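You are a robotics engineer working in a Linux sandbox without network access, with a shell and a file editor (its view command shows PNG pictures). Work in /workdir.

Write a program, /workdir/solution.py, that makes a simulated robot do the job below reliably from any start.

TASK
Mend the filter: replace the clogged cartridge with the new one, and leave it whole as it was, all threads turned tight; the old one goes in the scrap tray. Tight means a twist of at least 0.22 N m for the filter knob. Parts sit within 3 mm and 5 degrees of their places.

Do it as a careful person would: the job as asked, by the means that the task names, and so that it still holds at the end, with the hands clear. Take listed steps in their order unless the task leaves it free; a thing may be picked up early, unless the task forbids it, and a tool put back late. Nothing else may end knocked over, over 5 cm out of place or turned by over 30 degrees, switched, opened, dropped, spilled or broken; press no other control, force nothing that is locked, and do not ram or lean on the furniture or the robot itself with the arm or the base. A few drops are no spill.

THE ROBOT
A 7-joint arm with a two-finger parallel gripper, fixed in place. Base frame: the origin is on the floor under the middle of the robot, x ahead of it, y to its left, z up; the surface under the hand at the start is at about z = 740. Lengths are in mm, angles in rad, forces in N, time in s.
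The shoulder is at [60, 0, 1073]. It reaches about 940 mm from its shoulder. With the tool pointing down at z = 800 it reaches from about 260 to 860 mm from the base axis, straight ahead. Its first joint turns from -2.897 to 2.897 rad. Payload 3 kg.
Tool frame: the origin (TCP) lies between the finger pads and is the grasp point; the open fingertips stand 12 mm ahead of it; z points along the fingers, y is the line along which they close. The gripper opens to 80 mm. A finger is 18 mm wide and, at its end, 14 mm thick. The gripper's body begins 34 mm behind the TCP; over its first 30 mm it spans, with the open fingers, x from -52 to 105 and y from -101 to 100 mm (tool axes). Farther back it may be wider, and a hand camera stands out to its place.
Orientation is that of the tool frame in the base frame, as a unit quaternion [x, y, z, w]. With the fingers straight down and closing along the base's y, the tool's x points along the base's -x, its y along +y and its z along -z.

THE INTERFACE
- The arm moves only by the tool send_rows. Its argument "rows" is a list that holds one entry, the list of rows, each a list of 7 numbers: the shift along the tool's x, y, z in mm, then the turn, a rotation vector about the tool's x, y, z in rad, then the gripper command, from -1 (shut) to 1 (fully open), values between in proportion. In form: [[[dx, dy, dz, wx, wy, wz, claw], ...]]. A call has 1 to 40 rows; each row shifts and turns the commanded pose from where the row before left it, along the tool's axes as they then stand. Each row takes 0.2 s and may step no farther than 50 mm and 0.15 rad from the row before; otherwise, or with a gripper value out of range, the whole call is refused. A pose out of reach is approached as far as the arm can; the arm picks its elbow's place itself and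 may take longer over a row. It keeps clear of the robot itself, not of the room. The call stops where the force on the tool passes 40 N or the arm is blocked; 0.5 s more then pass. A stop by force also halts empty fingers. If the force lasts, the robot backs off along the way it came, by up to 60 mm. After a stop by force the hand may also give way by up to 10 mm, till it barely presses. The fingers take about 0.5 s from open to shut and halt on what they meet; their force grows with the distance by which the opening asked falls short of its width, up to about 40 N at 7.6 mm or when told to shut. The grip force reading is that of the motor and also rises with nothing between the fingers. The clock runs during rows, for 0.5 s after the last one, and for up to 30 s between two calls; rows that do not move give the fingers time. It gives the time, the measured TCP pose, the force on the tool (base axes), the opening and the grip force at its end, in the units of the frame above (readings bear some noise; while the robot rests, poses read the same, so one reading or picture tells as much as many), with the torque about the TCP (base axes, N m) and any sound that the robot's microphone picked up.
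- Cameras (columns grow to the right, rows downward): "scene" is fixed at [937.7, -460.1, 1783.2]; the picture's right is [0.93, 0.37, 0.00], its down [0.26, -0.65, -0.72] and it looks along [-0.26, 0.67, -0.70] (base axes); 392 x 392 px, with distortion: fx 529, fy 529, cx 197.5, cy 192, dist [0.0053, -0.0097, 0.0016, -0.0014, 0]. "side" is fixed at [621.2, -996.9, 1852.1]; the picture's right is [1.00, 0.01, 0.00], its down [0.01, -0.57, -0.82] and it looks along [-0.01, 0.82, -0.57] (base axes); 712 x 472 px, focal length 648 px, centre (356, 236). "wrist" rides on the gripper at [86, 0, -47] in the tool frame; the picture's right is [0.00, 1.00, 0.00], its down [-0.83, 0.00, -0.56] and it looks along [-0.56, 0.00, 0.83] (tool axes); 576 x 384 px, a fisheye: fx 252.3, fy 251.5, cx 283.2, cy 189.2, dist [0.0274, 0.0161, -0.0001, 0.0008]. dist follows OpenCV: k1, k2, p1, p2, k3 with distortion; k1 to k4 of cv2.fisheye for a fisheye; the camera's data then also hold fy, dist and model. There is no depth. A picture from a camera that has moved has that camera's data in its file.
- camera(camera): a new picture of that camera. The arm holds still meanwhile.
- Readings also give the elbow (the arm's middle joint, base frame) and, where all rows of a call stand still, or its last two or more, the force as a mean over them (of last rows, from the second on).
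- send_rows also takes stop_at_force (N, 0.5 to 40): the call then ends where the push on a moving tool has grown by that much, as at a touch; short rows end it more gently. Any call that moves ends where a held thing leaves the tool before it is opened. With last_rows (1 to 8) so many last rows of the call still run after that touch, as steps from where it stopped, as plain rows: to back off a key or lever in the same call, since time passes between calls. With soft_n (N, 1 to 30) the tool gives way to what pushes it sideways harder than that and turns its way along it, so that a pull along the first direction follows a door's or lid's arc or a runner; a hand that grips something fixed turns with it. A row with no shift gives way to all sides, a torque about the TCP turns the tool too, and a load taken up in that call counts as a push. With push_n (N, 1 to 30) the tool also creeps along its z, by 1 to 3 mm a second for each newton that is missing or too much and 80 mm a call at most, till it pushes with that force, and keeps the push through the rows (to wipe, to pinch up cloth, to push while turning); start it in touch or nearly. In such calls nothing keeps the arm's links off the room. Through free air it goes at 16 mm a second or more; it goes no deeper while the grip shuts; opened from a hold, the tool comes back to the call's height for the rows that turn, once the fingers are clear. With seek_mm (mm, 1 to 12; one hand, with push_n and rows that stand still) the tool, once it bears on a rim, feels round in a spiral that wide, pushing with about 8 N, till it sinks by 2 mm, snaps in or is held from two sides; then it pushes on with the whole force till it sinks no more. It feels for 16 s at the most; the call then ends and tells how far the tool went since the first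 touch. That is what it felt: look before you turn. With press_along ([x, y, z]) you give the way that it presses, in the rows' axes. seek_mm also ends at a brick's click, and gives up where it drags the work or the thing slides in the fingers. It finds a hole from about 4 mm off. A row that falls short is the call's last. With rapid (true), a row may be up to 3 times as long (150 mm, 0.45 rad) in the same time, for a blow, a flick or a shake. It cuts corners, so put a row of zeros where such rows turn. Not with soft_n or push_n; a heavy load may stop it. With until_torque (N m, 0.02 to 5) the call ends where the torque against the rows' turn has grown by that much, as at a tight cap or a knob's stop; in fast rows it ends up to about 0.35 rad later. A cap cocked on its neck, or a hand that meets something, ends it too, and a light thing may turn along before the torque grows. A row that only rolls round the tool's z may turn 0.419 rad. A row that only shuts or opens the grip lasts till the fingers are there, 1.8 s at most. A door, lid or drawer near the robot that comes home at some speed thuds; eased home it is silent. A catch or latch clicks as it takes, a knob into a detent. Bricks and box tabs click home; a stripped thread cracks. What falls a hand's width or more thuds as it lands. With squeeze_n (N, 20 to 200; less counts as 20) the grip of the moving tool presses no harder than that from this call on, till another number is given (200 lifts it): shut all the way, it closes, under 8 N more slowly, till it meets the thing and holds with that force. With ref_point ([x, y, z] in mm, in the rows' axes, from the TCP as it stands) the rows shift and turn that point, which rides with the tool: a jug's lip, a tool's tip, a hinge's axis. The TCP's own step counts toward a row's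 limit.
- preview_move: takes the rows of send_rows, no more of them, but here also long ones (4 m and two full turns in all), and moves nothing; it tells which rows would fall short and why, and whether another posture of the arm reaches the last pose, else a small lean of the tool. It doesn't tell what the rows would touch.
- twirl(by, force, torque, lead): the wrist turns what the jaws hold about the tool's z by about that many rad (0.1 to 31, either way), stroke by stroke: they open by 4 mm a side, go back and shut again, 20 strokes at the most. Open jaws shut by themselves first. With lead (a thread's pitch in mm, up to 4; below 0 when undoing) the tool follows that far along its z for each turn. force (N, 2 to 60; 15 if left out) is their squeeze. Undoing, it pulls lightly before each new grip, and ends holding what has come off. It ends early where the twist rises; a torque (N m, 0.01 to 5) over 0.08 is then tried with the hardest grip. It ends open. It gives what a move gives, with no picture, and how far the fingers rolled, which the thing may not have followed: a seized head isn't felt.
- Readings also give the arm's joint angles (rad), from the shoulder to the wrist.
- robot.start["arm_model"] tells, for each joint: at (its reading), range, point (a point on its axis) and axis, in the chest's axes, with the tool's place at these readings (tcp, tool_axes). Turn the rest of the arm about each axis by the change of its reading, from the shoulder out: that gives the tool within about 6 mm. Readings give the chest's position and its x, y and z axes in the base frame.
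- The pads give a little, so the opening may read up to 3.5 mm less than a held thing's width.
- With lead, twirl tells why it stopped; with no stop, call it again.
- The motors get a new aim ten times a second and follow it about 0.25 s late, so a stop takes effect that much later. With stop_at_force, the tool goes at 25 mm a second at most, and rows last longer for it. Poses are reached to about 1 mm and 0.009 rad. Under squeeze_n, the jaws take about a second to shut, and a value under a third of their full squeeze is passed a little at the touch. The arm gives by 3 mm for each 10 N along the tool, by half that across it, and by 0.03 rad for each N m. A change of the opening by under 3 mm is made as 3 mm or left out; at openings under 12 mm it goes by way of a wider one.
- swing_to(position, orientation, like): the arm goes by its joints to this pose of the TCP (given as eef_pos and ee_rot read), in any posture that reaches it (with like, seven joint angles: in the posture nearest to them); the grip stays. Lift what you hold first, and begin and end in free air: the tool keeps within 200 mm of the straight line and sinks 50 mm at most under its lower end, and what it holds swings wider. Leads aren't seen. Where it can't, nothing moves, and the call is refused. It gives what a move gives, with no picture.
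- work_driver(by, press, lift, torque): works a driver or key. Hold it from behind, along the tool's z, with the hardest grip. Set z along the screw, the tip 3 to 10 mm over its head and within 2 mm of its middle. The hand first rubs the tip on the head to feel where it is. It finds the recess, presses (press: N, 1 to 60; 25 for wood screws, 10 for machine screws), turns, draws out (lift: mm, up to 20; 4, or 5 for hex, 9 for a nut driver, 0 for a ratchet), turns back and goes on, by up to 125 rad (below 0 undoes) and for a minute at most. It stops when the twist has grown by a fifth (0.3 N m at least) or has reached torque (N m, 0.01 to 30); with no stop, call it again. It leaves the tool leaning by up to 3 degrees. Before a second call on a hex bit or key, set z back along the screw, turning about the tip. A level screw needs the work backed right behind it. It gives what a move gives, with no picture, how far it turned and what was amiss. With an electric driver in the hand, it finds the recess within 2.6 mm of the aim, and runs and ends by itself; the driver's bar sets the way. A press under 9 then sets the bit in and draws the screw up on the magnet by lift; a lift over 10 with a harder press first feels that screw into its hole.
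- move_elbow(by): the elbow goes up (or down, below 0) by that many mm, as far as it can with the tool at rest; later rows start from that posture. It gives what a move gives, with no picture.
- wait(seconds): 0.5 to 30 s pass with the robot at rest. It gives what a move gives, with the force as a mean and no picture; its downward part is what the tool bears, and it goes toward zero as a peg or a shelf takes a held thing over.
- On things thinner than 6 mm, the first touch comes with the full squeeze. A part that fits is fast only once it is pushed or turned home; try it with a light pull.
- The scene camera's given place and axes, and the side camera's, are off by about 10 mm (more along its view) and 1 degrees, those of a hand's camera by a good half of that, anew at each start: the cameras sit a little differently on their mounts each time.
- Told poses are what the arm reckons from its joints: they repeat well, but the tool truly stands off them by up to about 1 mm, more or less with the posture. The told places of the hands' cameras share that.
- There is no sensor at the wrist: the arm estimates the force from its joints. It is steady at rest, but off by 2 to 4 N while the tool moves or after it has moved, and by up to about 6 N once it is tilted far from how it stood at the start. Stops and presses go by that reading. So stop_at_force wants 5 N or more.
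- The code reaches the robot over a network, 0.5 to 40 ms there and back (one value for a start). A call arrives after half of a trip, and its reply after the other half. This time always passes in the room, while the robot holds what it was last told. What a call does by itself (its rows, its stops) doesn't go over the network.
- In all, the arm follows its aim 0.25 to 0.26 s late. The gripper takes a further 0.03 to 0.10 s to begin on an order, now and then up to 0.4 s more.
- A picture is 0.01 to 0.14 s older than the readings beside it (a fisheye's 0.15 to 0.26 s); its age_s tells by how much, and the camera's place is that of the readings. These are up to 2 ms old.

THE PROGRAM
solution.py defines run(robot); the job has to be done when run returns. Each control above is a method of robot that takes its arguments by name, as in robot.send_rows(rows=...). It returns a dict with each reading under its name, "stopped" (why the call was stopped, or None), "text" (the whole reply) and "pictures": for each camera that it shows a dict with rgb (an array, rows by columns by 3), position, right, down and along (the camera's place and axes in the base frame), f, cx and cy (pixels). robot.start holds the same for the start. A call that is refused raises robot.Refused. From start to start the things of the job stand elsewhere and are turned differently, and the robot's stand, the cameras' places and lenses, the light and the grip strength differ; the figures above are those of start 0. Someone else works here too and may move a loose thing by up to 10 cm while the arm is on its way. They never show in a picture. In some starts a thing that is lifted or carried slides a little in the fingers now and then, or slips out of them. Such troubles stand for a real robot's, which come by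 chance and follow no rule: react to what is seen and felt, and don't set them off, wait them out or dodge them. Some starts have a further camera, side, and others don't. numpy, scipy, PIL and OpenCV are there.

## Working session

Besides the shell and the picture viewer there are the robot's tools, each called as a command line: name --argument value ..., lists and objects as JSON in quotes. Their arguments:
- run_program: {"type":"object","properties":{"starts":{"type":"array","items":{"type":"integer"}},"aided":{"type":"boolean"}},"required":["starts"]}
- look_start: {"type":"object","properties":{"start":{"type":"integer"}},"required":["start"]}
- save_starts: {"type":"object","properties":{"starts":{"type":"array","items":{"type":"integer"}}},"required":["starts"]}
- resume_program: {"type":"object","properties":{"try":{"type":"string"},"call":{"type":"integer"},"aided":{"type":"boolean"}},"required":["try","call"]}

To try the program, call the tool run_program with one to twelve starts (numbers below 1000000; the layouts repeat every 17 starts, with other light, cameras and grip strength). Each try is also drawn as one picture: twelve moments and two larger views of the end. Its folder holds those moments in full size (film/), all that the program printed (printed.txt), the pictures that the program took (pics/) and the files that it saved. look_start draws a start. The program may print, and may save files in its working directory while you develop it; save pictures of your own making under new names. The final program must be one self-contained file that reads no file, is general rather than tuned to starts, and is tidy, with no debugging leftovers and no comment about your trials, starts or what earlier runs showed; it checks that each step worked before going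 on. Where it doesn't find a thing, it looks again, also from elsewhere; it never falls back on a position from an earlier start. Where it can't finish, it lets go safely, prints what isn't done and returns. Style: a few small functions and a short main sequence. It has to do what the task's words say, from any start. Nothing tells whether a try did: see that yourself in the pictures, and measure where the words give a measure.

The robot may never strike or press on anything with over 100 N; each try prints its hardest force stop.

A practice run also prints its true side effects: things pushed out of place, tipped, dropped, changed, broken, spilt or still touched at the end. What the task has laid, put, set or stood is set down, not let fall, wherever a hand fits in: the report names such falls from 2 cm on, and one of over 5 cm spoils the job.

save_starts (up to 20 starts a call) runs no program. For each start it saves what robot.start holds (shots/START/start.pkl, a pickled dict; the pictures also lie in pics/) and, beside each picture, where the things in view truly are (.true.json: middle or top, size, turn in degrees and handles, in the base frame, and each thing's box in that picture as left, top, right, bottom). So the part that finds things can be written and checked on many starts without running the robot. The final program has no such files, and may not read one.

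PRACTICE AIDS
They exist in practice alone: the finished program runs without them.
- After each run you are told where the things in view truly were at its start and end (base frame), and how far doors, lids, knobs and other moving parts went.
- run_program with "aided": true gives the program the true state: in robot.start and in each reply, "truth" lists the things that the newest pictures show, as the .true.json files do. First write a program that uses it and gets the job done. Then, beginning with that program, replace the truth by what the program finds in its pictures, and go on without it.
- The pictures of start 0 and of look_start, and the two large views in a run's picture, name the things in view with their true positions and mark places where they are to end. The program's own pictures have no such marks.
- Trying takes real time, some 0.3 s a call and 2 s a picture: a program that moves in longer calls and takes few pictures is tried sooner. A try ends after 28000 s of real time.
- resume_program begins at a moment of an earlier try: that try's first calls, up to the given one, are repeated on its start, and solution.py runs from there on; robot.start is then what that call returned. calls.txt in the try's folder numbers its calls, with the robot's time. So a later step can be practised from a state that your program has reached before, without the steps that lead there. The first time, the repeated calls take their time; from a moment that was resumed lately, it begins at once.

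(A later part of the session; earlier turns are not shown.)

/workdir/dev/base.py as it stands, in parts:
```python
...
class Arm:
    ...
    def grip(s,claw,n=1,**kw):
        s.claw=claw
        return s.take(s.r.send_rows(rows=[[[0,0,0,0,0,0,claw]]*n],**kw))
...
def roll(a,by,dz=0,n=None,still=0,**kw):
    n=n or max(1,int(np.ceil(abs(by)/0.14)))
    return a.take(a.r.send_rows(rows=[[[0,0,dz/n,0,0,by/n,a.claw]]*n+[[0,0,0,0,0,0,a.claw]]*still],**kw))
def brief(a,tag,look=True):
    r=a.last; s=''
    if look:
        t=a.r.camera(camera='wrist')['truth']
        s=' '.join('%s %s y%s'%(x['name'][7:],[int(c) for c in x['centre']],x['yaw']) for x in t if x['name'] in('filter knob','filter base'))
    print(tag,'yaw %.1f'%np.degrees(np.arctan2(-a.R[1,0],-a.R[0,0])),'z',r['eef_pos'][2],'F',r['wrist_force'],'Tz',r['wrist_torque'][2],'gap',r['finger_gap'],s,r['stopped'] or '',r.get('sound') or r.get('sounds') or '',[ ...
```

resume_program --try "runs/006_start0" --call 47 --aided true

```text
start 0: the program ran to its end; ended at 457 s after 66 calls; force stops 0; side effects: none; picture: runs/007_start0/film.png
truly, at the start (base frame, mm): cartridge middle [816.0, 221.0, 789.0], turned -83.0 degrees; clear filter housing middle [704.0, 301.0, 818.0], turned -45.0 degrees; filter knob middle [704.0, 301.0, 883.0], turned -45.0 degrees; clogged cartridge middle [704.0, 301.0, 813.0], turned -45.0 degrees; scrap tray top [509.0, 391.0, 744.0], turned -55.0 degrees; scrap tray middle [509.0, 391.0, 752.0], turned -55.0 degrees
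truly, at the end (base frame, mm): cartridge middle [816.0, 221.0, 789.0], turned -83.0 degrees; clear filter housing middle [704.0, 300.0, 818.0], turned -98.0 degrees; filter knob middle [704.0, 300.0, 883.0], turned -43.0 degrees; clogged cartridge middle [704.0, 299.0, 813.0], turned -97.0 degrees; scrap tray top [509.0, 391.0, 744.0], turned -55.0 degrees; filter base middle [704.0, 290.0, 813.0], turned -98.0 degrees; scrap tray middle [509.0, 391.0, 752.0], turned -55.0 degrees; filter leaflet middle [961.0, 445.0, 873.0], turned -45.0 degrees; torch canister middle [905.0, 85.0, 775.0], turned -45.0 degrees; syrup caddy leaflet middle [722.0, 687.0, 873.0], turned 135.0 degrees; torch basket middle [965.0, 18.0, 775.0], turned -45.0 degrees
8.2 F [-1.4, 0.0, 3.8] Tz 0.32 gap 35.6 knob [704, 299, 883] y49.0 base [712, 294, 813] y-43.0   
r yaw 9.5 z 888.2 F [-0.5, -0.2, 5.0] Tz 0.33 gap 35.6 knob [704, 299, 883] y46.0 base [712, 294, 813] y-43.0   
r yaw 6.7 z 888.2 F [0.9, -1.1, 3.3] Tz 0.32 gap 35.6 knob [704, 299, 883] y43.0 base [712, 294, 813] y-43.0   
r yaw 4.1 z 888.1 F [3.0, -0.7, 5.9] Tz 0.25 gap 35.6 knob [704, 299, 883] y41.0 base [712, 294, 813] y-43.0   
r yaw 1.2 z 888.1 F [0.4, 0.7, 6.7] Tz 0.67 gap 35.6 knob [704, 299, 883] y38.0 base [712, 294, 813] y-43.0   
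r yaw -1.5 z 888.1 F [0.4, -1.3, 5.3] Tz 0.61 gap 35.6 knob [704, 299, 883] y35.0 base [712, 294, 813] y-43.0   
r yaw -4.5 z 888.1 F [-3.0, -3.1, 6.1] Tz 0.57 gap 35.6 knob [704, 299, 883] y32.0 base [712, 294, 813] y-43.0   
r yaw -7.0 z 888.1 F [-2.4, -2.1, 7.3] Tz 0.56 gap 35.6 knob [704, 299, 883] y30.0 base [712, 294, 813] y-43.0   
r yaw -9.7 z 888.1 F [-1.2, 0.1, 6.4] Tz 0.68 gap 35.6 knob [704, 299, 883] y27.0 base [712, 294, 813] y-43.0   
r yaw -12.6 z 888.1 F [-1.0, -2.0, 5.6] Tz 0.66 gap 35.6 knob [704, 299, 883] y24.0 base [712, 294, 813] y-44.0   
r yaw -15.7 z 888.1 F [-1.5, -0.3, 4.4] Tz 0.59 gap 35.6 knob [704, 299, 883] y21.0 base [712, 294, 813] y-45.0   
r yaw -17.9 z 888.1 F [-1.7, -1.1, 3.8] Tz 0.75 gap 35.6 knob [704, 299, 883] y19.0 base [712, 294, 813] y-45.0   
r yaw -21.0 z 888.1 F [-2.5, -1.2, 6.1] Tz 0.91 gap 35.6 knob [704, 299, 883] y16.0 base [712, 294, 813] y-45.0   
r yaw -23.8 z 888.0 F [-1.7, -2.0, 6.2] Tz 0.68 gap 35.6 knob [704, 299, 883] y13.0 base [712, 293, 813] y-46.0   
r yaw -27.0 z 887.9 F [-2.5, -3.7, 6.6] Tz 0.58 gap 35.6 knob [704, 298, 883] y10.0 base [712, 293, 813] y-48.0   
r yaw -30.1 z 887.7 F [-3.1, -2.9, 7.0] Tz 0.49 gap 35.6 knob [704, 300, 883] y7.0 base [711, 294, 813] y-50.0   
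r yaw -41.5 z 887.4 F [-4.9, -1.8, 5.9] Tz 0.66 gap 35.9 knob [704, 299, 883] y-3.0 base [710, 292, 813] y-59.0   
r yaw -53.1 z 887.0 F [-0.1, -3.6, 3.8] Tz 0.77 gap 36.3 knob [704, 298, 883] y-13.0 base [709, 291, 813] y-69.0   
r yaw -64.4 z 887.1 F [1.3, -1.0, 4.9] Tz 0.65 gap 36.3 knob [703, 299, 883] y-23.0 base [707, 290, 813] y-78.0   
r yaw -76.0 z 887.0 F [-2.6, -2.4, 4.3] Tz 0.47 gap 36.5 knob [703, 300, 883] y-33.0 base [706, 291, 813] y-88.0   
r yaw -87.4 z 887.1 F [-2.3, -2.3, 6.1] Tz 0.36 gap 36.5 knob [704, 300, 883] y-43.0 base [704, 290, 813] y-98.0   
open yaw -87.5 z 887.1 F [0.1, -1.4, 0.3] Tz 0.06 gap 55.7 knob [704, 300, 883] y-43.0 base [704, 290, 813] y-98.0
```

```bash
cd /workdir; cat runs/007_start0/printed.txt | head -16
```

```text
shut yaw -14.0 z 888.7 F [0.6, 0.8, -1.6] Tz 0.11 gap 36.7 knob [704, 299, 883] y32.0 base [712, 294, 813] y-44.0   
press yaw -13.9 z 888.7 F [-3.5, -1.3, 7.7] Tz 0.02 gap 36.7 knob [704, 299, 883] y32.0 base [712, 294, 813] y-44.0   
back yaw -13.2 z 888.7 F [-5.2, -0.7, 7.3] Tz -0.25 gap 36.7 knob [704, 299, 883] y32.0 base [712, 294, 813] y-44.0   
back yaw -12.1 z 888.6 F [-4.2, 0.0, 6.4] Tz 0.0 gap 36.5 knob [704, 299, 883] y32.0 base [712, 294, 813] y-43.0   
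back yaw -10.8 z 888.6 F [-5.5, -0.9, 6.9] Tz -0.11 gap 36.3 knob [704, 299, 883] y32.0 base [712, 294, 813] y-43.0   
back yaw -9.8 z 888.5 F [-1.3, 1.0, 4.6] Tz -0.03 gap 36.3 knob [704, 299, 883] y32.0 base [712, 294, 813] y-43.0   
back yaw -8.5 z 888.4 F [-2.4, -0.4, 4.9] Tz 0.01 gap 36.3 knob [704, 299, 883] y32.0 base [712, 294, 813] y-43.0   
back yaw -0.2 z 888.2 F [-3.9, -1.3, 5.2] Tz -0.21 gap 35.6 knob [704, 299, 883] y36.0 base [712, 294, 813] y-43.0   
back yaw 8.5 z 888.2 F [0.7, -1.2, 4.7] Tz 0.07 gap 35.6 knob [704, 299, 883] y45.0 base [712, 294, 813] y-43.0   
back yaw 17.5 z 888.2 F [2.4, -0.4, 3.9] Tz 0.01 gap 35.6 knob [704, 299, 883] y54.0 base [712, 294, 813] y-43.0   
r yaw 15.0 z 888.2 F [1.1, -1.7, 3.9] Tz 0.33 gap 35.6 knob [704, 299, 883] y52.0 base [712, 294, 813] y-43.0   
r yaw 12.3 z 888.2 F [-1.4, 0.0, 3.8] Tz 0.32 gap 35.6 knob [704, 299, 883] y49.0 base [712, 294, 813] y-43.0   
r yaw 9.5 z 888.2 F [-0.5, -0.2, 5.0] Tz 0.33 gap 35.6 knob [704, 299, 883] y46.0 base [712, 294, 813] y-43.0   
r yaw 6.7 z 888.2 F [0.9, -1.1, 3.3] Tz 0.32 gap 35.6 knob [704, 299, 883] y43.0 base [712, 294, 813] y-43.0   
r yaw 4.1 z 888.1 F [3.0, -0.7, 5.9] Tz 0.25 gap 35.6 knob [704, 299, 883] y41.0 base [712, 294, 813] y-43.0   
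r yaw 1.2 z 888.1 F [0.4, 0.7, 6.7] Tz 0.67 gap 35.6 knob [704, 299, 883] y38.0 base [712, 294, 813] y-43.0   
```

```bash
cd /workdir; cat dev/base.py > solution.py; cat >> solution.py <<'E'
def run(robot):
    a=Arm(robot); a.claw=0.37
    o=[]
    for st in (0.05,)*8+(0.01,)*6+(-0.05,)*8+(-0.01,)*6:
        roll(a,st,still=2); o.append((st,a.last['wrist_torque'][2],a.last['wrist_force'][2],a.last['joint angles'][6]))
    print(o)
    a.grip(-1,3,squeeze_n=200); brief(a,'shut',0)
    roll(a,0,10,n=4,still=2); brief(a,'press',0)
    roll(a,-0.5,still=2); brief(a,'back')
    for i in range(16):
        roll(a,0.07 if i<12 else 0.2,n=3); brief(a,'held'); t=a.last['wrist_torque'][2]
        a.grip(0.2,2); brief(a,'  open %.2f'%(t-a.last['wrist_torque'][2]),0)
        roll(a,0,-10,n=2); a.grip(-1,2); roll(a,0,10,n=4)
    a.grip(0.4,3); brief(a,'open')
E
```

```text
(no output)
```

resume_program --try "runs/006_start0" --call 47 --aided true

```text
start 0: the program ran to its end; ended at 552 s after 130 calls; force stops 0; side effects: none; picture: runs/008_start0/film.png
truly, at the start (base frame, mm): cartridge middle [816.0, 221.0, 789.0], turned -83.0 degrees; clear filter housing middle [704.0, 301.0, 818.0], turned -45.0 degrees; filter knob middle [704.0, 301.0, 883.0], turned -45.0 degrees; clogged cartridge middle [704.0, 301.0, 813.0], turned -45.0 degrees; scrap tray top [509.0, 391.0, 744.0], turned -55.0 degrees; scrap tray middle [509.0, 391.0, 752.0], turned -55.0 degrees
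truly, at the end (base frame, mm): cartridge middle [816.0, 221.0, 789.0], turned -83.0 degrees; clear filter housing middle [704.0, 301.0, 818.0], turned -47.0 degrees; filter knob middle [704.0, 300.0, 883.0], turned 6.0 degrees; clogged cartridge middle [704.0, 300.0, 813.0], turned -47.0 degrees; scrap tray top [509.0, 391.0, 744.0], turned -55.0 degrees; filter base middle [712.0, 295.0, 813.0], turned -47.0 degrees; scrap tray middle [509.0, 391.0, 752.0], turned -55.0 degrees; filter leaflet middle [961.0, 445.0, 873.0], turned -45.0 degrees; torch canister middle [905.0, 85.0, 775.0], turned -45.0 degrees; syrup caddy leaflet middle [722.0, 687.0, 873.0], turned 135.0 degrees; torch basket middle [965.0, 18.0, 775.0], turned -45.0 degrees
 y37.0 base [712, 294, 813] y-44.0   
  open 0.40 yaw -0.2 z 887.7 F [1.9, -2.5, -1.6] Tz 0.17 gap 47.7    
held yaw -4.2 z 888.4 F [-6.7, -4.7, 15.1] Tz 0.57 gap 35.9 knob [704, 299, 883] y34.0 base [712, 294, 813] y-44.0   
  open 0.34 yaw -4.3 z 888.1 F [-0.1, -1.5, -2.5] Tz 0.23 gap 47.7    
held yaw -8.4 z 888.8 F [-7.6, -4.4, 14.4] Tz 0.79 gap 35.9 knob [704, 299, 883] y30.0 base [712, 294, 813] y-44.0   
  open 0.54 yaw -8.4 z 888.8 F [-0.3, -0.5, -2.5] Tz 0.25 gap 47.7    
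held yaw -12.1 z 888.7 F [-7.5, -2.8, 16.2] Tz 0.79 gap 35.9 knob [704, 300, 883] y27.0 base [712, 295, 813] y-44.0   
  open 0.55 yaw -12.1 z 888.6 F [0.1, -0.9, -0.9] Tz 0.24 gap 48.0    
held yaw -16.2 z 888.8 F [-6.5, -0.4, 15.0] Tz 0.74 gap 36.1 knob [704, 300, 883] y24.0 base [712, 295, 813] y-45.0   
  open 0.67 yaw -16.1 z 888.4 F [0.3, -0.5, -0.8] Tz 0.07 gap 48.0    
held yaw -20.0 z 889.2 F [-3.6, -0.5, 15.0] Tz 0.59 gap 36.3 knob [704, 300, 883] y21.0 base [712, 295, 813] y-45.0   
  open 0.58 yaw -20.0 z 889.1 F [0.6, -2.4, -1.1] Tz 0.01 gap 48.2    
held yaw -23.8 z 888.2 F [-2.6, -0.3, 13.3] Tz 0.92 gap 36.3 knob [704, 300, 883] y19.0 base [712, 295, 813] y-45.0   
  open 0.78 yaw -23.9 z 888.2 F [0.3, 0.1, -1.3] Tz 0.14 gap 48.4    
held yaw -27.8 z 888.2 F [-2.8, -1.5, 14.3] Tz 0.85 gap 36.7 knob [704, 300, 883] y18.0 base [712, 295, 813] y-45.0   
  open 0.67 yaw -27.8 z 888.1 F [0.2, 0.1, -0.8] Tz 0.18 gap 47.7    
held yaw -32.2 z 888.2 F [-3.7, -0.3, 14.8] Tz 0.63 gap 37.2 knob [704, 300, 883] y18.0 base [712, 295, 813] y-45.0   
  open 0.58 yaw -32.3 z 888.2 F [-1.0, -0.4, -1.0] Tz 0.05 gap 48.2    
held yaw -44.1 z 887.4 F [-2.8, -1.4, 13.3] Tz 0.57 gap 37.0 knob [704, 300, 883] y18.0 base [711, 295, 813] y-45.0   
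  open 0.32 yaw -44.2 z 887.4 F [1.7, -0.4, -2.1] Tz 0.25 gap 47.7    
held yaw -55.2 z 887.3 F [-4.1, -1.4, 13.9] Tz 0.94 gap 35.6 knob [704, 300, 883] y17.0 base [711, 295, 813] y-45.0   
  open 0.75 yaw -55.2 z 887.2 F [-1.7, 1.1, -1.0] Tz 0.19 gap 47.7    
held yaw -65.8 z 888.6 F [-2.7, -2.9, 15.0] Tz 1.02 gap 35.6 knob [704, 300, 883] y8.0 base [711, 295, 813] y-46.0   
  open 0.95 yaw -65.8 z 888.6 F [-0.9, -0.3, -0.6] Tz 0.07 gap 47.7    
held yaw -78.0 z 887.3 F [-3.8, -2.5, 15.4] Tz 0.85 gap 37.2 knob [704, 300, 883] y6.0 base [712, 295, 813] y-47.0   
  open 0.75 yaw -78.0 z 887.2 F [-0.4, -1.7, -0.8] Tz 0.1 gap 48.2    
open yaw -79.3 z 888.3 F [1.1, -0.3, -1.7] Tz 0.2 gap 56.1 knob [704, 300, 883] y6.0 base [712, 295, 813] y-47.0
```

```bash
cd /workdir; cat runs/008_start0/printed.txt | head -22
```

```text
[(0.05, 0.02, -1.2, 0.74), (0.05, 0.07, -2.1, 0.791), (0.05, 0.08, -1.9, 0.834), (0.05, 0.1, -0.2, 0.88), (0.05, 0.1, 0.0, 0.93), (0.05, 0.13, -1.1, 0.976), (0.05, 0.1, 0.0, 1.023), (0.05, 0.09, -2.0, 1.066), (0.01, 0.09, -2.6, 1.073), (0.01, 0.1, -2.7, 1.082), (0.01, 0.09, -2.7, 1.096), (0.01, 0.12, -2.6, 1.105), (0.01, 0.16, -2.1, 1.112), (0.01, 0.16, -2.1, 1.121), (-0.05, 0.14, -3.0, 1.08), (-0.05, 0.12, -2.2, 1.03), (-0.05, 0.03, -1.3, 0.986), (-0.05, 0.04, -1.5, 0.942), (-0.05, 0.12, -0.9, 0.89), (-0.05, 0.11, 0.1, 0.843), (-0.05, 0.06, -0.9, 0.801), (-0.05, 0.16, -0.9, 0.752), (-0.01, 0.16, -0.6, 0.744), (-0.01, 0.2, -0.5, 0.737), (-0.01, 0.23, -1.2, 0.728), (-0.01, 0.25, -2.3, 0.719), (-0.01, 0.15, -1.7, 0.703), (-0.01, 0.15, -1.9, 0.696)]
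shut yaw -13.8 z 888.5 F [1.3, 0.8, -0.9] Tz 0.18 gap 36.7    
press yaw -13.7 z 888.4 F [-5.9, -3.2, 15.8] Tz 0.2 gap 36.7    
back yaw 14.6 z 887.4 F [-3.3, -0.7, 11.6] Tz 0.03 gap 35.6 knob [704, 299, 883] y51.0 base [712, 294, 813] y-43.0   
held yaw 11.1 z 887.4 F [-3.2, -2.9, 11.8] Tz 0.42 gap 35.6 knob [704, 299, 883] y47.0 base [712, 294, 813] y-43.0   
  open 0.26 yaw 11.1 z 887.4 F [-0.7, -1.3, -2.9] Tz 0.16 gap 47.7    
held yaw 7.5 z 888.6 F [-5.3, -4.3, 13.8] Tz 0.44 gap 35.6 knob [704, 299, 883] y44.0 base [712, 294, 813] y-44.0   
  open 0.32 yaw 7.5 z 888.6 F [0.3, -1.4, -2.2] Tz 0.12 gap 47.7    
held yaw 3.5 z 889.0 F [-4.4, -5.3, 15.6] Tz 0.36 gap 35.6 knob [704, 299, 883] y40.0 base [712, 294, 813] y-44.0   
  open 0.21 yaw 3.5 z 888.6 F [1.0, -1.6, -1.5] Tz 0.15 gap 47.7    
held yaw -0.2 z 888.6 F [-6.0, -3.7, 15.3] Tz 0.57 gap 35.6 knob [704, 299, 883] y37.0 base [712, 294, 813] y-44.0   
  open 0.40 yaw -0.2 z 887.7 F [1.9, -2.5, -1.6] Tz 0.17 gap 47.7    
held yaw -4.2 z 888.4 F [-6.7, -4.7, 15.1] Tz 0.57 gap 35.9 knob [704, 299, 883] y34.0 base [712, 294, 813] y-44.0   
  open 0.34 yaw -4.3 z 888.1 F [-0.1, -1.5, -2.5] Tz 0.23 gap 47.7    
held yaw -8.4 z 888.8 F [-7.6, -4.4, 14.4] Tz 0.79 gap 35.9 knob [704, 299, 883] y30.0 base [712, 294, 813] y-44.0   
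  open 0.54 yaw -8.4 z 888.8 F [-0.3, -0.5, -2.5] Tz 0.25 gap 47.7    
held yaw -12.1 z 888.7 F [-7.5, -2.8, 16.2] Tz 0.79 gap 35.9 knob [704, 300, 883] y27.0 base [712, 295, 813] y-44.0   
  open 0.55 yaw -12.1 z 888.6 F [0.1, -0.9, -0.9] Tz 0.24 gap 48.0    
held yaw -16.2 z 888.8 F [-6.5, -0.4, 15.0] Tz 0.74 gap 36.1 knob [704, 300, 883] y24.0 base [712, 295, 813] y-45.0   
  open 0.67 yaw -16.1 z 888.4 F [0.3, -0.5, -0.8] Tz 0.07 gap 48.0    
held yaw -20.0 z 889.2 F [-3.6, -0.5, 15.0] Tz 0.59 gap 36.3 knob [704, 300, 883] y21.0 base [712, 295, 813] y-45.0   
  open 0.58 yaw -20.0 z 889.1 F [0.6, -2.4, -1.1] Tz 0.01 gap 48.2    
```

```bash
cd /workdir; cat > dev/arm2.py <<'E'
import numpy as np, cv2, pickle
from scipy.spatial.transform import Rotation
UP=np.array([0,0,1.]); SHOULDER=np.array([60.,0,1073])
def heading(a): return np.array([np.cos(a),np.sin(a),0.])
def azimuth(p): return np.arctan2(p[1]-SHOULDER[1],p[0]-SHOULDER[0])
def at(p,z): return np.array([p[0],p[1],z],float)
def tool_axes(yaw,tilt=0.): return Rotation.from_euler('ZY',[yaw,np.pi-tilt]).as_matrix()
class Arm:
    def __init__(s,robot):
        s.robot=robot; s.claw=1.; s.read(robot.start)
    def read(s,r):
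        s.last=r; s.pos=np.array(r['eef_pos'],float); s.axes=Rotation.from_quat(r['ee_rot']).as_matrix()
        yaw=np.arctan2(-s.axes[0,1],s.axes[1,1]); near=azimuth(s.pos)-r['joint angles'][6]
        s.yaw=yaw+2*np.pi*np.round((near-yaw)/(2*np.pi)); s.tilt=np.arctan2(s.axes[:,2]@heading(yaw),-s.axes[2,2]); s.gap=r['finger_gap']
        return r
    def rows_to(s,pos,yaw,tilt,step):
        n=int(np.ceil(max(np.linalg.norm(pos-s.pos)/step,np.hypot(yaw-s.yaw,tilt-s.tilt)/0.12,1)))
        rows=[];A=s.axes
        for k in np.arange(1,n+1)/n:
            B=tool_axes(s.yaw+k*(yaw-s.yaw),s.tilt+k*(tilt-s.tilt))
            rows.append([*(A.T@(pos-s.pos)/n),*Rotation.from_matrix(A.T@B).as_rotvec(),s.claw]); A=B
        return np.array(rows).tolist()
    def send(s,rows,**kw):
        for i in range(0,len(rows),40):
            s.read(s.robot.send_rows(rows=[rows[i:i+40]],**kw))
            if s.last['stopped']: break
        return s.last
    def move(s,pos,yaw=None,tilt=0.,step=35.,still=1,**kw):
        yaw=s.yaw if yaw is None else yaw
        s.send(s.rows_to(pos,yaw,tilt,step)+[[0]*6+[s.claw]]*still,**kw)
        e=np.linalg.norm(s.pos-pos)
        if e>4 and not kw: print('SHORT',pos.round(),yaw,tilt,s.pos,s.last['stopped'])
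    def grip(s,claw,n=2,**kw):
        s.claw=claw; return s.send([[0]*6+[claw]]*n,**kw)
    def log(s,tag):
        r=s.last; print(tag,r['t'],r['eef_pos'],'F',r['wrist_force'],'Tz',r['wrist_torque'][2],'gap',r['finger_gap'],r['finger_force'],(r['stopped'] or '')[:60],[l for l in r['text'].split('\n') if 'sound' in l or 'heard' in l] or '')
    def pic(s,name,cam='wrist'):
        r=s.robot.camera(camera=cam)
        pickle.dump(dict(pic=r['pictures'][cam],truth=r.get('truth'),p=s.pos,R=s.axes,gap=s.gap),open(name+'.pkl','wb'))
        s.see(r)
        return r['pictures'][cam]
    T={}
    def see(s,r):
        for t in r.get('truth') or []:
            if 'centre' in t: s.T[t['name']]=t
    def true(s,n): return np.array(s.T[n]['centre'])
    def tl(s,*ns): print('     TRUE',[(n,s.T[n]['centre'],s.T[n]['yaw'],s.T[n]['tilt']) for n in ns])
E
cat dev/arm2.py > solution.py; cat >> solution.py <<'E'
def run(robot):
    a=Arm(robot); a.see(robot.start)
    F=a.true('filter knob'); az=azimuth(F); u=heading(az); v=heading(az+np.pi/2)
    a.move(at(a.pos,1130)); a.move(at(F-u*110,1120),az); a.pic('s0')
    F=a.true('filter knob')
    views=[(0,0,1000,0),(0,0,955,0),(0,0,920,0),(35,0,945,0),(-60,0,930,0),(0,60,940,0),(0,-60,940,0),(0,0,940,1.57),(0,0,940,3.14),(0,0,940,-1.4),(0,0,980,0)]
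    for i,(du,dv,z,dy) in enumerate(views):
        a.move(at(F+u*du+v*dv,z),az+dy,still=2); a.pic('f%d'%i)
    # full mechanical sequence
    a.claw=0.4; a.move(at(F,930),az); a.move(at(F,888),step=15); a.pic('k0')
    for i in range(4):
        a.read(robot.twirl(by=-25,force=30,lead=-1.0)); a.log('tw')
        if a.last['stopped']: break
    a.grip(-1,squeeze_n=30); a.pic('k1')
    a.move(at(a.pos,945),step=15); a.log('lifted'); a.move(at(F,945),az); a.pic('k2'); a.tl('filter knob')
    edge=heading(np.radians(a.T['clear filter housing']['yaw'])); out=np.cross(edge,UP)
    C=a.true('cartridge'); T=a.true('scrap tray')
    cands=[F+out*d+edge*e for d in (130,160,190) for e in (-120,-60,0,60,120)]
    clear=lambda p,o:min(np.linalg.norm((p-q)[:2])-r for q,r in o)
    obs=[(F,62),(C,25),(T,90)]
    H=max(cands,key=lambda p:clear(p,obs)); obs.append((H,30)); K=max(cands,key=lambda p:clear(p,obs))
    a.move(at(K,945),azimuth(K)); a.log('carried'); a.pic('k3'); a.move(at(K,775),still=0); a.move(at(K,745),step=3,stop_at_force=6); a.log('touch'); a.grip(0.5); a.move(at(K,830)); a.pic('k4'); a.tl('filter knob')
    a.claw=1; a.move(at(K,960)); a.move(at(F,945),az); a.pic('h0'); F=a.true('clear filter housing')
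    a.move(at(F,866),step=15); a.pic('h1'); a.grip(-1,squeeze_n=30); a.log('grip'); a.pic('h2')
    a.move(at(F,1000),step=10); a.log('lifted'); a.pic('h3'); a.tl('clear filter housing')
    a.move(at(H,1000),azimuth(H)); a.log('carried'); a.pic('h4'); a.move(at(H,860)); a.pic('h5'); a.tl('clear filter housing'); a.move(at(H,830),step=3,stop_at_force=6); a.log('touch'); a.grip(1); a.move(at(H,920)); a.pic('h6'); a.tl('clear filter housing')
    a.move(at(H,960)); a.move(at(F,945),az); a.pic('c0'); F=a.true('clogged cartridge')
    a.move(at(F,860),step=15); a.pic('c1'); a.grip(-1,squeeze_n=30); a.log('grip'); a.pic('c2')
    a.move(at(F,1000),step=10); a.log('lifted'); a.pic('c3'); a.tl('clogged cartridge')
    T=a.true('scrap tray'); a.move(at(T,1000),azimuth(T)); a.log('carried'); a.pic('c4'); T=a.true('scrap tray'); a.move(at(T,860)); a.pic('c5'); a.tl('clogged cartridge'); a.move(at(T,830),step=3,stop_at_force=6); a.log('touch'); a.grip(1); a.move(at(T,920)); a.pic('c6'); a.tl('clogged cartridge')
    a.move(at(T,960)); a.move(at(F,960),az); a.pic('b0'); a.move(at(F,915),az); a.pic('b1')
    C=a.true('cartridge'); d=np.linalg.norm((C-SHOULDER)[:2]); cu=heading(azimuth(C))
    a.move(at(F,960)); a.move(at(C-cu*max(0,d-770),930),azimuth(C)); a.pic('n0'); a.tl('cartridge')
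E
```

```text
(no output)
```

run_program --starts '[1,2,4,7,8,11]' --aided true

```text
start 1: the program ran to its end; ended at 282 s after 85 calls; force stops 0; side effects: none; picture: runs/009_start1/film.png
truly, at the start (base frame, mm): cartridge middle [588.0, 543.0, 789.0], turned 37.0 degrees; clear filter housing middle [385.0, 548.0, 818.0], turned -45.0 degrees; filter knob middle [385.0, 548.0, 883.0], turned -45.0 degrees; clogged cartridge middle [385.0, 548.0, 813.0], turned -45.0 degrees; scrap tray top [144.0, 606.0, 744.0], turned -21.0 degrees; scrap tray middle [144.0, 606.0, 752.0], turned -21.0 degrees
truly, at the end (base frame, mm): cartridge middle [588.0, 543.0, 789.0], turned 37.0 degrees; clear filter housing middle [336.0, 328.0, 794.0], turned -54.0 degrees; filter knob middle [271.0, 435.0, 751.0], turned 135.0 degrees; clogged cartridge middle [144.0, 606.0, 793.0], turned -22.0 degrees; scrap tray top [144.0, 606.0, 744.0], turned -21.0 degrees; filter leaflet middle [643.0, 692.0, 873.0], turned -45.0 degrees; torch canister middle [587.0, 332.0, 775.0], turned -45.0 degrees; filter base middle [393.0, 543.0, 813.0], turned -45.0 degrees; bamboo torch leaflet middle [882.0, 452.0, 873.0], turned -45.0 degrees; torch basket middle [647.0, 265.0, 775.0], turned -45.0 degrees; blue syrup bottle middle [808.0, 804.0, 803.0], turned 138.0 degrees; rattan collar middle [735.0, 247.0, 748.0], turned -45.0 degrees; yellow syrup bottle middle [750.0, 862.0, 803.0], turned 141.0 degrees; bamboo stem middle [686.0, 191.0, 785.0], turned -45.0 degrees; syrup caddy leaflet middle [404.0, 934.0, 873.0], turned 135.0 degrees
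tw 110.6 [385.6, 548.4, 891.5] F [0.2, -2.8, -2.9] Tz -0.01 gap 55.8 0.1  
tw 172.5 [385.8, 548.0, 893.2] F [0.2, -1.7, -0.5] Tz -0.02 gap 54.8 0.1  
tw 218.1 [386.1, 547.8, 899.9] F [1.1, -1.8, -2.3] Tz -0.07 gap 35.8 28.1 it has come off its thread and is still held 
lifted 220.6 [385.9, 548.0, 945.1] F [0.1, -2.1, -0.6] Tz -0.03 gap 35.8 29.2  
     TRUE [('filter knob', [385.0, 547.0, 939.0], 132.0, 1)]
carried 229.6 [271.6, 436.0, 944.9] F [1.9, -1.7, -1.9] Tz 0.06 gap 35.8 28.5  
touch 233.4 [270.8, 435.6, 757.0] F [0.9, -3.2, -1.0] Tz -0.07 gap 35.8 28.4 stopped in row 8: the force on the tool changed by as much a 
     TRUE [('filter knob', [271.0, 435.0, 751.0], 135.0, 0)]
grip 242.7 [385.9, 548.5, 866.1] F [-0.1, -1.8, -0.3] Tz 0.08 gap 55.9 27.9  
lifted 246.3 [385.3, 548.0, 1000.5] F [1.4, -1.0, -1.2] Tz -0.1 gap 55.9 28.3  
     TRUE [('clear filter housing', [385.0, 548.0, 952.0], -45.0, 0)]
carried 248.4 [335.3, 329.0, 1000.3] F [0.6, 0.3, -1.7] Tz 0.12 gap 55.9 27.3  
     TRUE [('clear filter housing', [336.0, 329.0, 812.0], -54.0, 0)]
touch 252.3 [335.8, 328.5, 842.0] F [-1.0, -2.6, -2.4] Tz -0.08 gap 55.9 28.4 stopped in row 8: the force on the tool changed by as much a 
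     TRUE [('clear filter housing', [336.0, 328.0, 794.0], -54.0, 0)]
grip 262.0 [384.9, 548.2, 860.6] F [-1.8, -0.9, -1.0] Tz 0.02 gap 42.2 28.7  
lifted 265.6 [383.9, 547.8, 1000.6] F [0.5, -2.0, -2.0] Tz -0.07 gap 42.2 29.0  
     TRUE [('clogged cartridge', [384.0, 548.0, 953.0], -45.0, 1)]
carried 267.9 [144.8, 606.4, 1000.9] F [0.3, -1.1, -2.7] Tz -0.12 gap 42.2 29.1  
     TRUE [('clogged cartridge', [144.0, 606.0, 812.0], -22.0, 0)]
touch 271.8 [144.0, 606.3, 840.8] F [2.2, -1.9, -0.3] Tz -0.01 gap 42.2 28.5 stopped in row 8: the force on the tool changed by as much a 
     TRUE [('clogged cartridge', [144.0, 606.0, 793.0], -22.0, 0)]
     TRUE [('cartridge', [588.0, 543.0, 789.0], 37.0, 0)]

start 2: the program ran to its end; ended at 281 s after 85 calls; force stops 0; side effects: none; picture: runs/009_start2/film.png
truly, at the start (base frame, mm): cartridge middle [648.0, -582.0, 789.0], turned 177.0 degrees; clear filter housing middle [610.0, -435.0, 818.0], turned -90.0 degrees; filter knob middle [610.0, -435.0, 883.0], turned -90.0 degrees; clogged cartridge middle [610.0, -435.0, 813.0], turned -90.0 degrees; scrap tray top [508.0, -151.0, 744.0], turned -74.0 degrees; scrap tray middle [508.0, -151.0, 752.0], turned -74.0 degrees
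truly, at the end (base frame, mm): cartridge middle [648.0, -582.0, 789.0], turned 177.0 degrees; clear filter housing middle [421.0, -555.0, 794.0], turned -108.0 degrees; filter knob middle [420.0, -375.0, 751.0], turned 80.0 degrees; clogged cartridge middle [508.0, -152.0, 793.0], turned -70.0 degrees; scrap tray top [508.0, -151.0, 744.0], turned -74.0 degrees; filter base middle [612.0, -444.0, 813.0], turned -90.0 degrees; torch canister middle [600.0, -730.0, 775.0], turned -90.0 degrees; filter leaflet middle [894.0, -515.0, 873.0], turned -90.0 degrees; torch basket middle [595.0, -820.0, 775.0], turned -90.0 degrees; bamboo stem middle [570.0, -900.0, 785.0], turned -90.0 degrees; rattan collar middle [645.0, -895.0, 748.0], turned -90.0 degrees; bamboo torch leaflet middle [894.0, -854.0, 873.0], turned -90.0 degrees; scrap tray middle [508.0, -151.0, 752.0], turned -74.0 degrees
tw 110.2 [610.0, -435.1, 891.4] F [2.3, -1.1, -1.1] Tz -0.11 gap 57.2 0.1  
tw 185.3 [610.2, -435.0, 894.8] F [1.4, -1.5, 0.3] Tz 0.04 gap 57.2 0.1  
tw 217.8 [609.9, -435.2, 900.3] F [1.9, -1.2, -2.1] Tz -0.06 gap 37.4 26.5 it has come off its thread and is still held 
lifted 220.1 [610.0, -435.1, 945.4] F [2.5, -1.2, -1.6] Tz -0.05 gap 37.4 26.4  
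     TRUE [('filter knob', [611.0, -435.0, 939.0], 88.0, 0)]
carried 228.9 [419.5, -374.1, 943.8] F [3.0, -1.3, 0.8] Tz -0.01 gap 37.4 26.2  
touch 232.4 [419.6, -375.1, 757.3] F [2.9, -2.0, 1.2] Tz 0.04 gap 37.4 26.0 stopped in row 8: the force on the tool changed by as much a 
     TRUE [('filter knob', [420.0, -375.0, 751.0], 80.0, 0)]
grip 241.9 [609.6, -435.6, 866.5] F [1.1, -0.7, -1.2] Tz -0.06 gap 57.2 26.3  
lifted 245.4 [610.6, -434.0, 999.3] F [2.3, -1.8, -2.4] Tz -0.13 gap 57.2 26.5  
     TRUE [('clear filter housing', [611.0, -434.0, 951.0], -90.0, 0)]
carried 247.7 [419.9, -556.1, 1000.9] F [0.2, -0.2, -0.8] Tz -0.06 gap 57.2 26.6  
     TRUE [('clear filter housing', [421.0, -556.0, 811.0], -108.0, 0)]
touch 251.6 [420.5, -555.3, 842.4] F [2.4, -0.7, 1.8] Tz 0.17 gap 57.2 26.6 stopped in row 8: the force on the tool changed by as much a 
     TRUE [('clear filter housing', [421.0, -555.0, 794.0], -108.0, 0)]
grip 261.4 [610.1, -435.0, 859.5] F [2.1, -0.3, -0.5] Tz -0.05 gap 43.6 26.3  
lifted 265.1 [609.8, -435.1, 1000.8] F [1.0, -0.7, -2.7] Tz -0.02 gap 43.6 26.5  
     TRUE [('clogged cartridge', [610.0, -435.0, 954.0], -90.0, 1)]
carried 267.6 [507.8, -151.0, 998.9] F [2.0, -1.8, -0.4] Tz -0.03 gap 43.6 26.0  
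     TRUE [('clogged cartridge', [508.0, -152.0, 814.0], -70.0, 0)]
touch 271.5 [508.8, -152.0, 839.4] F [2.3, -0.8, 1.6] Tz 0.07 gap 43.6 26.7 stopped in row 9: the force on the tool changed by as much a 
     TRUE [('clogged cartridge', [508.0, -152.0, 793.0], -70.0, 0)]
     TRUE [('cartridge', [648.0, -582.0, 789.0], 177.0, 0)]

start 4: the program ran to its end; ended at 277 s after 85 calls; force stops 0; side effects: none; picture: runs/009_start4/film.png
truly, at the start (base frame, mm): cartridge middle [861.0, 263.0, 789.0], turned -105.0 degrees; clear filter housing middle [704.0, 301.0, 818.0], turned -45.0 degrees; filter knob middle [704.0, 301.0, 883.0], turned -45.0 degrees; clogged cartridge middle [704.0, 301.0, 813.0], turned -45.0 degrees; scrap tray top [478.0, 460.0, 744.0], turned -65.0 degrees
truly, at the end (base frame, mm): cartridge middle [861.0, 263.0, 789.0], turned -105.0 degrees; clear filter housing middle [654.0, 82.0, 794.0], turned -62.0 degrees; filter knob middle [527.0, 209.0, 751.0], turned 132.0 degrees; clogged cartridge middle [477.0, 460.0, 793.0], turned -23.0 degrees; scrap tray top [478.0, 460.0, 744.0], turned -65.0 degrees; filter base middle [711.0, 295.0, 813.0], turned -45.0 degrees; torch canister middle [905.0, 85.0, 775.0], turned -45.0 degrees; filter leaflet middle [961.0, 445.0, 873.0], turned -45.0 degrees; torch basket middle [965.0, 18.0, 775.0], turned -45.0 degrees; bamboo stem middle [1004.0, -57.0, 785.0], turned -45.0 degrees; rattan collar middle [1054.0, 0.0, 748.0], turned -45.0 degrees; bamboo torch leaflet middle [1200.0, 205.0, 873.0], turned -45.0 degrees; scrap tray middle [478.0, 460.0, 752.0], turned -65.0 degrees
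tw 104.5 [703.1, 299.5, 890.8] F [0.1, -1.1, 1.1] Tz -0.16 gap 54.7 0.1  
tw 166.9 [704.1, 301.0, 893.1] F [0.2, -0.3, 0.6] Tz -0.13 gap 54.7 0.0  
tw 212.6 [703.5, 299.5, 900.3] F [-0.1, -1.6, -0.3] Tz -0.17 gap 35.8 28.0 it has come off its thread and is still held 
lifted 214.9 [703.4, 300.1, 944.5] F [-0.8, -0.5, -0.9] Tz -0.25 gap 35.6 39.4  
     TRUE [('filter knob', [703.0, 299.0, 939.0], 134.0, 0)]
carried 223.8 [527.3, 210.0, 945.5] F [-0.6, -1.1, 0.1] Tz -0.11 gap 35.6 39.5  
touch 227.5 [527.4, 208.8, 756.6] F [0.6, -0.5, 1.7] Tz 0.06 gap 35.6 39.3 stopped in row 8: the force on the tool changed by as much a 
     TRUE [('filter knob', [527.0, 209.0, 751.0], 132.0, 0)]
grip 237.2 [703.2, 301.0, 866.2] F [0.2, -0.3, 1.3] Tz -0.11 gap 56.5 27.1  
lifted 240.8 [703.2, 300.8, 1001.1] F [-0.7, -1.1, -0.5] Tz -0.19 gap 56.5 27.6  
     TRUE [('clear filter housing', [703.0, 301.0, 953.0], -45.0, 0)]
carried 243.0 [654.3, 82.2, 999.0] F [-0.3, -0.9, -0.7] Tz -0.13 gap 56.5 27.1  
     TRUE [('clear filter housing', [655.0, 82.0, 812.0], -62.0, 0)]
touch 246.8 [654.6, 82.0, 842.2] F [-0.6, -1.9, 2.5] Tz -0.1 gap 56.5 27.8 stopped in row 9: the force on the tool changed by as much a 
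     TRUE [('clear filter housing', [654.0, 82.0, 794.0], -62.0, 0)]
grip 256.7 [703.6, 301.0, 860.0] F [0.3, -1.2, 0.4] Tz -0.1 gap 41.8 28.1  
lifted 260.5 [703.8, 300.7, 998.9] F [0.4, -1.2, -0.5] Tz -0.19 gap 41.8 28.7  
     TRUE [('clogged cartridge', [703.0, 301.0, 952.0], -45.0, 1)]
carried 262.9 [478.5, 460.4, 999.0] F [-0.9, -0.6, -0.1] Tz -0.02 gap 41.8 28.0  
     TRUE [('clogged cartridge', [477.0, 460.0, 813.0], -23.0, 0)]
touch 266.9 [478.3, 460.6, 839.8] F [-0.7, -1.3, 0.5] Tz 0.0 gap 41.8 27.8 stopped in row 9: the force on the tool changed by as much a 
     TRUE [('clogged cartridge', [477.0, 460.0, 793.0], -23.0, 0)]
     TRUE [('cartridge', [861.0, 263.0, 789.0], -105.0, 0)]

start 7: the program ran to its end; ended at 270 s after 85 calls; force stops 0; side effects: none; picture: runs/009_start7/film.png
truly, at the start (base frame, mm): cartridge middle [782.0, 172.0, 789.0], turned -85.0 degrees; clear filter housing middle [704.0, 300.0, 818.0], turned -45.0 degrees; filter knob middle [704.0, 300.0, 883.0], turned -45.0 degrees; clogged cartridge middle [704.0, 300.0, 813.0], turned -45.0 degrees; scrap tray top [555.0, 544.0, 744.0], turned -35.0 degrees
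truly, at the end (base frame, mm): cartridge middle [782.0, 172.0, 789.0], turned -85.0 degrees; clear filter housing middle [484.0, 250.0, 794.0], turned -40.0 degrees; filter knob middle [613.0, 124.0, 751.0], turned 120.0 degrees; clogged cartridge middle [555.0, 544.0, 793.0], turned -23.0 degrees; scrap tray top [555.0, 544.0, 744.0], turned -35.0 degrees; torch canister middle [905.0, 85.0, 775.0], turned -45.0 degrees; filter base middle [711.0, 295.0, 813.0], turned -45.0 degrees; torch basket middle [965.0, 17.0, 775.0], turned -45.0 degrees; filter leaflet middle [961.0, 444.0, 873.0], turned -45.0 degrees; bamboo stem middle [1004.0, -57.0, 785.0], turned -45.0 degrees; rattan collar middle [1054.0, 0.0, 748.0], turned -45.0 degrees; bamboo torch leaflet middle [1200.0, 205.0, 873.0], turned -45.0 degrees
tw 102.2 [702.6, 300.4, 890.5] F [1.1, -0.2, -0.3] Tz -0.04 gap 54.7 0.0  
tw 176.6 [702.7, 300.4, 893.0] F [0.9, -0.1, -0.7] Tz 0.05 gap 54.7 0.0  
tw 206.9 [702.8, 300.6, 898.8] F [0.1, 0.9, -0.1] Tz -0.07 gap 35.7 30.8 it has come off its thread and is still held 
lifted 209.3 [702.7, 300.8, 944.7] F [1.1, 0.3, 0.0] Tz -0.12 gap 35.7 30.9  
     TRUE [('filter knob', [703.0, 301.0, 941.0], 133.0, 0)]
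carried 218.2 [611.0, 124.1, 944.4] F [2.0, -0.5, -0.2] Tz -0.05 gap 35.7 31.3  
touch 222.2 [612.2, 124.1, 755.3] F [0.6, 1.2, -0.4] Tz -0.06 gap 35.7 30.9 stopped in row 9: the force on the tool changed by as much a 
     TRUE [('filter knob', [613.0, 124.0, 751.0], 120.0, 0)]
grip 231.2 [703.3, 301.2, 866.5] F [0.2, 1.3, -0.7] Tz -0.06 gap 56.6 31.2  
lifted 234.8 [702.8, 300.9, 999.9] F [0.1, 0.7, -0.5] Tz -0.1 gap 56.6 30.8  
     TRUE [('clear filter housing', [703.0, 301.0, 951.0], -45.0, 0)]
carried 236.9 [485.0, 250.9, 999.5] F [1.2, 1.3, -1.4] Tz 0.03 gap 56.6 31.3  
     TRUE [('clear filter housing', [484.0, 250.0, 812.0], -40.0, 0)]
touch 240.7 [484.8, 250.1, 842.6] F [0.5, 1.0, 1.2] Tz -0.02 gap 56.6 31.0 stopped in row 9: the force on the tool changed by as much a 
     TRUE [('clear filter housing', [484.0, 250.0, 794.0], -40.0, 0)]
grip 249.8 [703.1, 299.9, 860.2] F [1.5, 0.1, -0.8] Tz -0.01 gap 41.8 31.1  
lifted 253.3 [703.2, 299.1, 1000.7] F [0.4, 0.6, -1.1] Tz -0.17 gap 41.8 30.8  
     TRUE [('clogged cartridge', [703.0, 299.0, 953.0], -45.0, 0)]
carried 256.0 [554.9, 544.8, 1000.0] F [1.0, 0.0, -1.2] Tz -0.03 gap 41.8 30.9  
     TRUE [('clogged cartridge', [556.0, 543.0, 813.0], -22.0, 0)]
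touch 260.2 [555.3, 543.9, 840.6] F [1.0, 0.8, 0.8] Tz 0.01 gap 41.8 30.7 stopped in row 10: the force on the tool changed by as much  
     TRUE [('clogged cartridge', [555.0, 544.0, 793.0], -23.0, 0)]
     TRUE [('cartridge', [782.0, 172.0, 789.0], -85.0, 0)]

start 8: the program ran to its end; ended at 276 s after 85 calls; force stops 0; side effects: none; picture: runs/009_start8/film.png
truly, at the start (base frame, mm): cartridge middle [914.0, 79.0, 789.0], turned -120.0 degrees; clear filter housing middle [810.0, 194.0, 818.0], turned -45.0 degrees; filter knob middle [810.0, 194.0, 883.0], turned -45.0 degrees; clogged cartridge middle [810.0, 194.0, 813.0], turned -45.0 degrees; scrap tray top [653.0, 317.0, 744.0], turned -34.0 degrees; scrap tray middle [653.0, 317.0, 752.0], turned -34.0 degrees
truly, at the end (base frame, mm): cartridge middle [914.0, 79.0, 789.0], turned -120.0 degrees; clear filter housing middle [760.0, -25.0, 794.0], turned -59.0 degrees; filter knob middle [632.0, 102.0, 751.0], turned 118.0 degrees; clogged cartridge middle [809.0, 194.0, 813.0], turned -47.0 degrees; scrap tray top [653.0, 317.0, 744.0], turned -34.0 degrees; filter base middle [817.0, 189.0, 813.0], turned -45.0 degrees; torch canister middle [1011.0, -21.0, 775.0], turned -45.0 degrees; torch basket middle [1071.0, -89.0, 775.0], turned -45.0 degrees; scrap tray middle [653.0, 317.0, 752.0], turned -34.0 degrees; filter leaflet middle [1067.0, 338.0, 873.0], turned -45.0 degrees; bamboo stem middle [1110.0, -163.0, 785.0], turned -45.0 degrees; rattan collar middle [1160.0, -106.0, 748.0], turned -45.0 degrees
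SHORT [844. 203. 945.] 0.2531187463253168 0.0 [838.1 200.9 941.3] None
tw 104.2 [810.2, 194.2, 891.0] F [-2.9, 1.4, -2.6] Tz 0.17 gap 56.6 0.1  
tw 167.1 [810.6, 194.6, 892.5] F [-2.6, -0.7, -0.2] Tz 0.12 gap 55.8 0.1  
tw 212.8 [809.8, 193.8, 898.8] F [0.0, 0.8, -0.7] Tz 0.13 gap 35.8 27.1 it has come off its thread and is still held 
lifted 215.3 [809.8, 194.1, 944.9] F [-1.5, 1.0, -1.6] Tz 0.05 gap 35.8 26.3  
     TRUE [('filter knob', [809.0, 194.0, 940.0], 123.0, 1)]
carried 224.0 [632.5, 102.8, 945.2] F [-1.6, 1.8, -1.5] Tz 0.18 gap 35.8 26.6  
touch 228.0 [633.3, 102.1, 756.3] F [-1.0, -0.7, 0.8] Tz 0.16 gap 35.8 26.5 stopped in row 9: the force on the tool changed by as much a 
     TRUE [('filter knob', [632.0, 102.0, 751.0], 118.0, 0)]
grip 238.0 [810.7, 194.0, 866.8] F [-0.9, 2.0, -0.5] Tz 0.0 gap 57.6 26.3  
lifted 241.6 [810.2, 193.6, 998.9] F [-1.3, 0.2, -2.1] Tz 0.09 gap 57.6 26.2  
     TRUE [('clear filter housing', [809.0, 194.0, 950.0], -45.0, 1)]
carried 243.8 [759.2, -25.8, 1001.2] F [-1.7, 2.6, -1.8] Tz -0.08 gap 57.4 25.5  
     TRUE [('clear filter housing', [761.0, -24.0, 810.0], -59.0, 0)]
touch 247.8 [761.2, -25.8, 844.0] F [-2.1, 0.6, 1.4] Tz 0.32 gap 57.4 25.9 stopped in row 8: the force on the tool changed by as much a 
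     TRUE [('clear filter housing', [760.0, -25.0, 794.0], -59.0, 0)]
grip 258.5 [810.2, 193.7, 860.2] F [-0.8, 0.2, -2.3] Tz 0.12 gap 43.4 25.7  
SHORT [ 810.  194. 1000.] 0.2487022308874961 0.0 [809.9 193.6 896.3] stopped in row 4: the held thing left the tool; the commanded pose is now the measured one
lifted 259.8 [809.9, 193.6, 896.3] F [-2.1, 1.6, -3.2] Tz 0.11 gap 25.6 0.1 stopped in row 4: the held thing left the tool; the commande 
     TRUE [('clogged cartridge', [809.0, 194.0, 813.0], -47.0, 0)]
carried 261.9 [653.1, 316.7, 999.9] F [-1.2, 1.9, -1.4] Tz -0.06 gap 0.0 33.5  
     TRUE [('clogged cartridge', [809.0, 194.0, 813.0], -47.0, 0)]
touch 266.3 [652.6, 317.8, 831.3] F [-2.5, 1.5, -1.9] Tz 0.01 gap 0.0 33.9  
     TRUE [('clogged cartridge', [809.0, 194.0, 813.0], -47.0, 0)]
     TRUE [('cartridge', [914.0, 79.0, 789.0], -120.0, 0)]

start 11: the program ran to its end; ended at 282 s after 85 calls; force stops 0; side effects: none; picture: runs/009_start11/film.png
truly, at the start (base frame, mm): cartridge middle [663.0, 149.0, 789.0], turned 57.0 degrees; clear filter housing middle [633.0, 300.0, 818.0], turned -45.0 degrees; filter knob middle [633.0, 300.0, 883.0], turned -45.0 degrees; clogged cartridge middle [633.0, 300.0, 813.0], turned -45.0 degrees; scrap tray top [509.0, 506.0, 744.0], turned -38.0 degrees
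truly, at the end (base frame, mm): cartridge middle [663.0, 149.0, 789.0], turned 57.0 degrees; clear filter housing middle [414.0, 251.0, 794.0], turned -37.0 degrees; filter knob middle [541.0, 124.0, 751.0], turned 122.0 degrees; clogged cartridge middle [509.0, 506.0, 793.0], turned -24.0 degrees; scrap tray top [509.0, 506.0, 744.0], turned -38.0 degrees; filter base middle [641.0, 295.0, 813.0], turned -45.0 degrees; torch canister middle [834.0, 85.0, 775.0], turned -45.0 degrees; torch basket middle [894.0, 17.0, 775.0], turned -45.0 degrees; bamboo stem middle [933.0, -57.0, 785.0], turned -45.0 degrees; filter leaflet middle [890.0, 444.0, 873.0], turned -45.0 degrees; scrap tray middle [509.0, 506.0, 752.0], turned -38.0 degrees
tw 110.9 [633.4, 299.6, 890.5] F [-0.4, 0.1, -0.2] Tz 0.03 gap 54.7 0.0  
tw 173.0 [633.4, 299.8, 892.5] F [-0.7, -1.0, 0.5] Tz -0.04 gap 54.7 0.1  
tw 218.1 [633.6, 299.7, 898.8] F [-0.3, -0.2, 0.1] Tz -0.06 gap 35.8 28.4 it has come off its thread and is still held 
lifted 220.5 [633.3, 299.8, 944.5] F [-0.4, -0.1, -0.1] Tz -0.15 gap 35.6 39.9  
     TRUE [('filter knob', [634.0, 301.0, 941.0], 136.0, 0)]
carried 229.8 [540.0, 123.2, 944.3] F [-0.3, 0.8, -0.4] Tz 0.08 gap 35.6 39.7  
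touch 233.8 [541.0, 122.9, 755.3] F [-0.3, -0.1, 0.7] Tz -0.02 gap 35.6 40.1 stopped in row 10: the force on the tool changed by as much  
     TRUE [('filter knob', [541.0, 124.0, 751.0], 122.0, 0)]
grip 243.3 [632.6, 300.0, 866.2] F [0.2, -0.4, 1.4] Tz 0.0 gap 56.2 28.2  
lifted 246.9 [632.9, 300.1, 1000.8] F [-1.3, -0.2, 0.0] Tz -0.01 gap 56.2 28.3  
     TRUE [('clear filter housing', [633.0, 301.0, 952.0], -45.0, 0)]
carried 249.0 [413.1, 250.0, 998.8] F [0.7, -0.3, -0.5] Tz -0.04 gap 56.2 28.7  
     TRUE [('clear filter housing', [414.0, 251.0, 812.0], -37.0, 0)]
touch 252.9 [414.1, 250.2, 842.5] F [0.2, -1.5, -0.3] Tz 0.05 gap 56.2 28.0 stopped in row 9: the force on the tool changed by as much a 
     TRUE [('clear filter housing', [414.0, 251.0, 794.0], -37.0, 0)]
grip 262.8 [633.5, 299.8, 860.3] F [-1.2, -0.6, -0.1] Tz 0.04 gap 41.6 29.5  
lifted 266.4 [633.3, 300.2, 1000.6] F [-0.8, -0.5, -0.9] Tz -0.07 gap 41.6 29.2  
     TRUE [('clogged cartridge', [633.0, 301.0, 953.0], -45.0, 0)]
carried 268.7 [508.2, 505.6, 998.9] F [-0.7, -0.8, 0.3] Tz 0.01 gap 41.6 29.8  
     TRUE [('clogged cartridge', [508.0, 506.0, 813.0], -24.0, 0)]
touch 272.7 [509.8, 505.9, 840.5] F [-1.7, -0.6, 1.7] Tz 0.09 gap 41.6 29.2 stopped in row 10: the force on the tool changed by as much  
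     TRUE [('clogged cartridge', [509.0, 506.0, 793.0], -24.0, 0)]
     TRUE [('cartridge', [663.0, 149.0, 789.0], 57.0, 0)]
```

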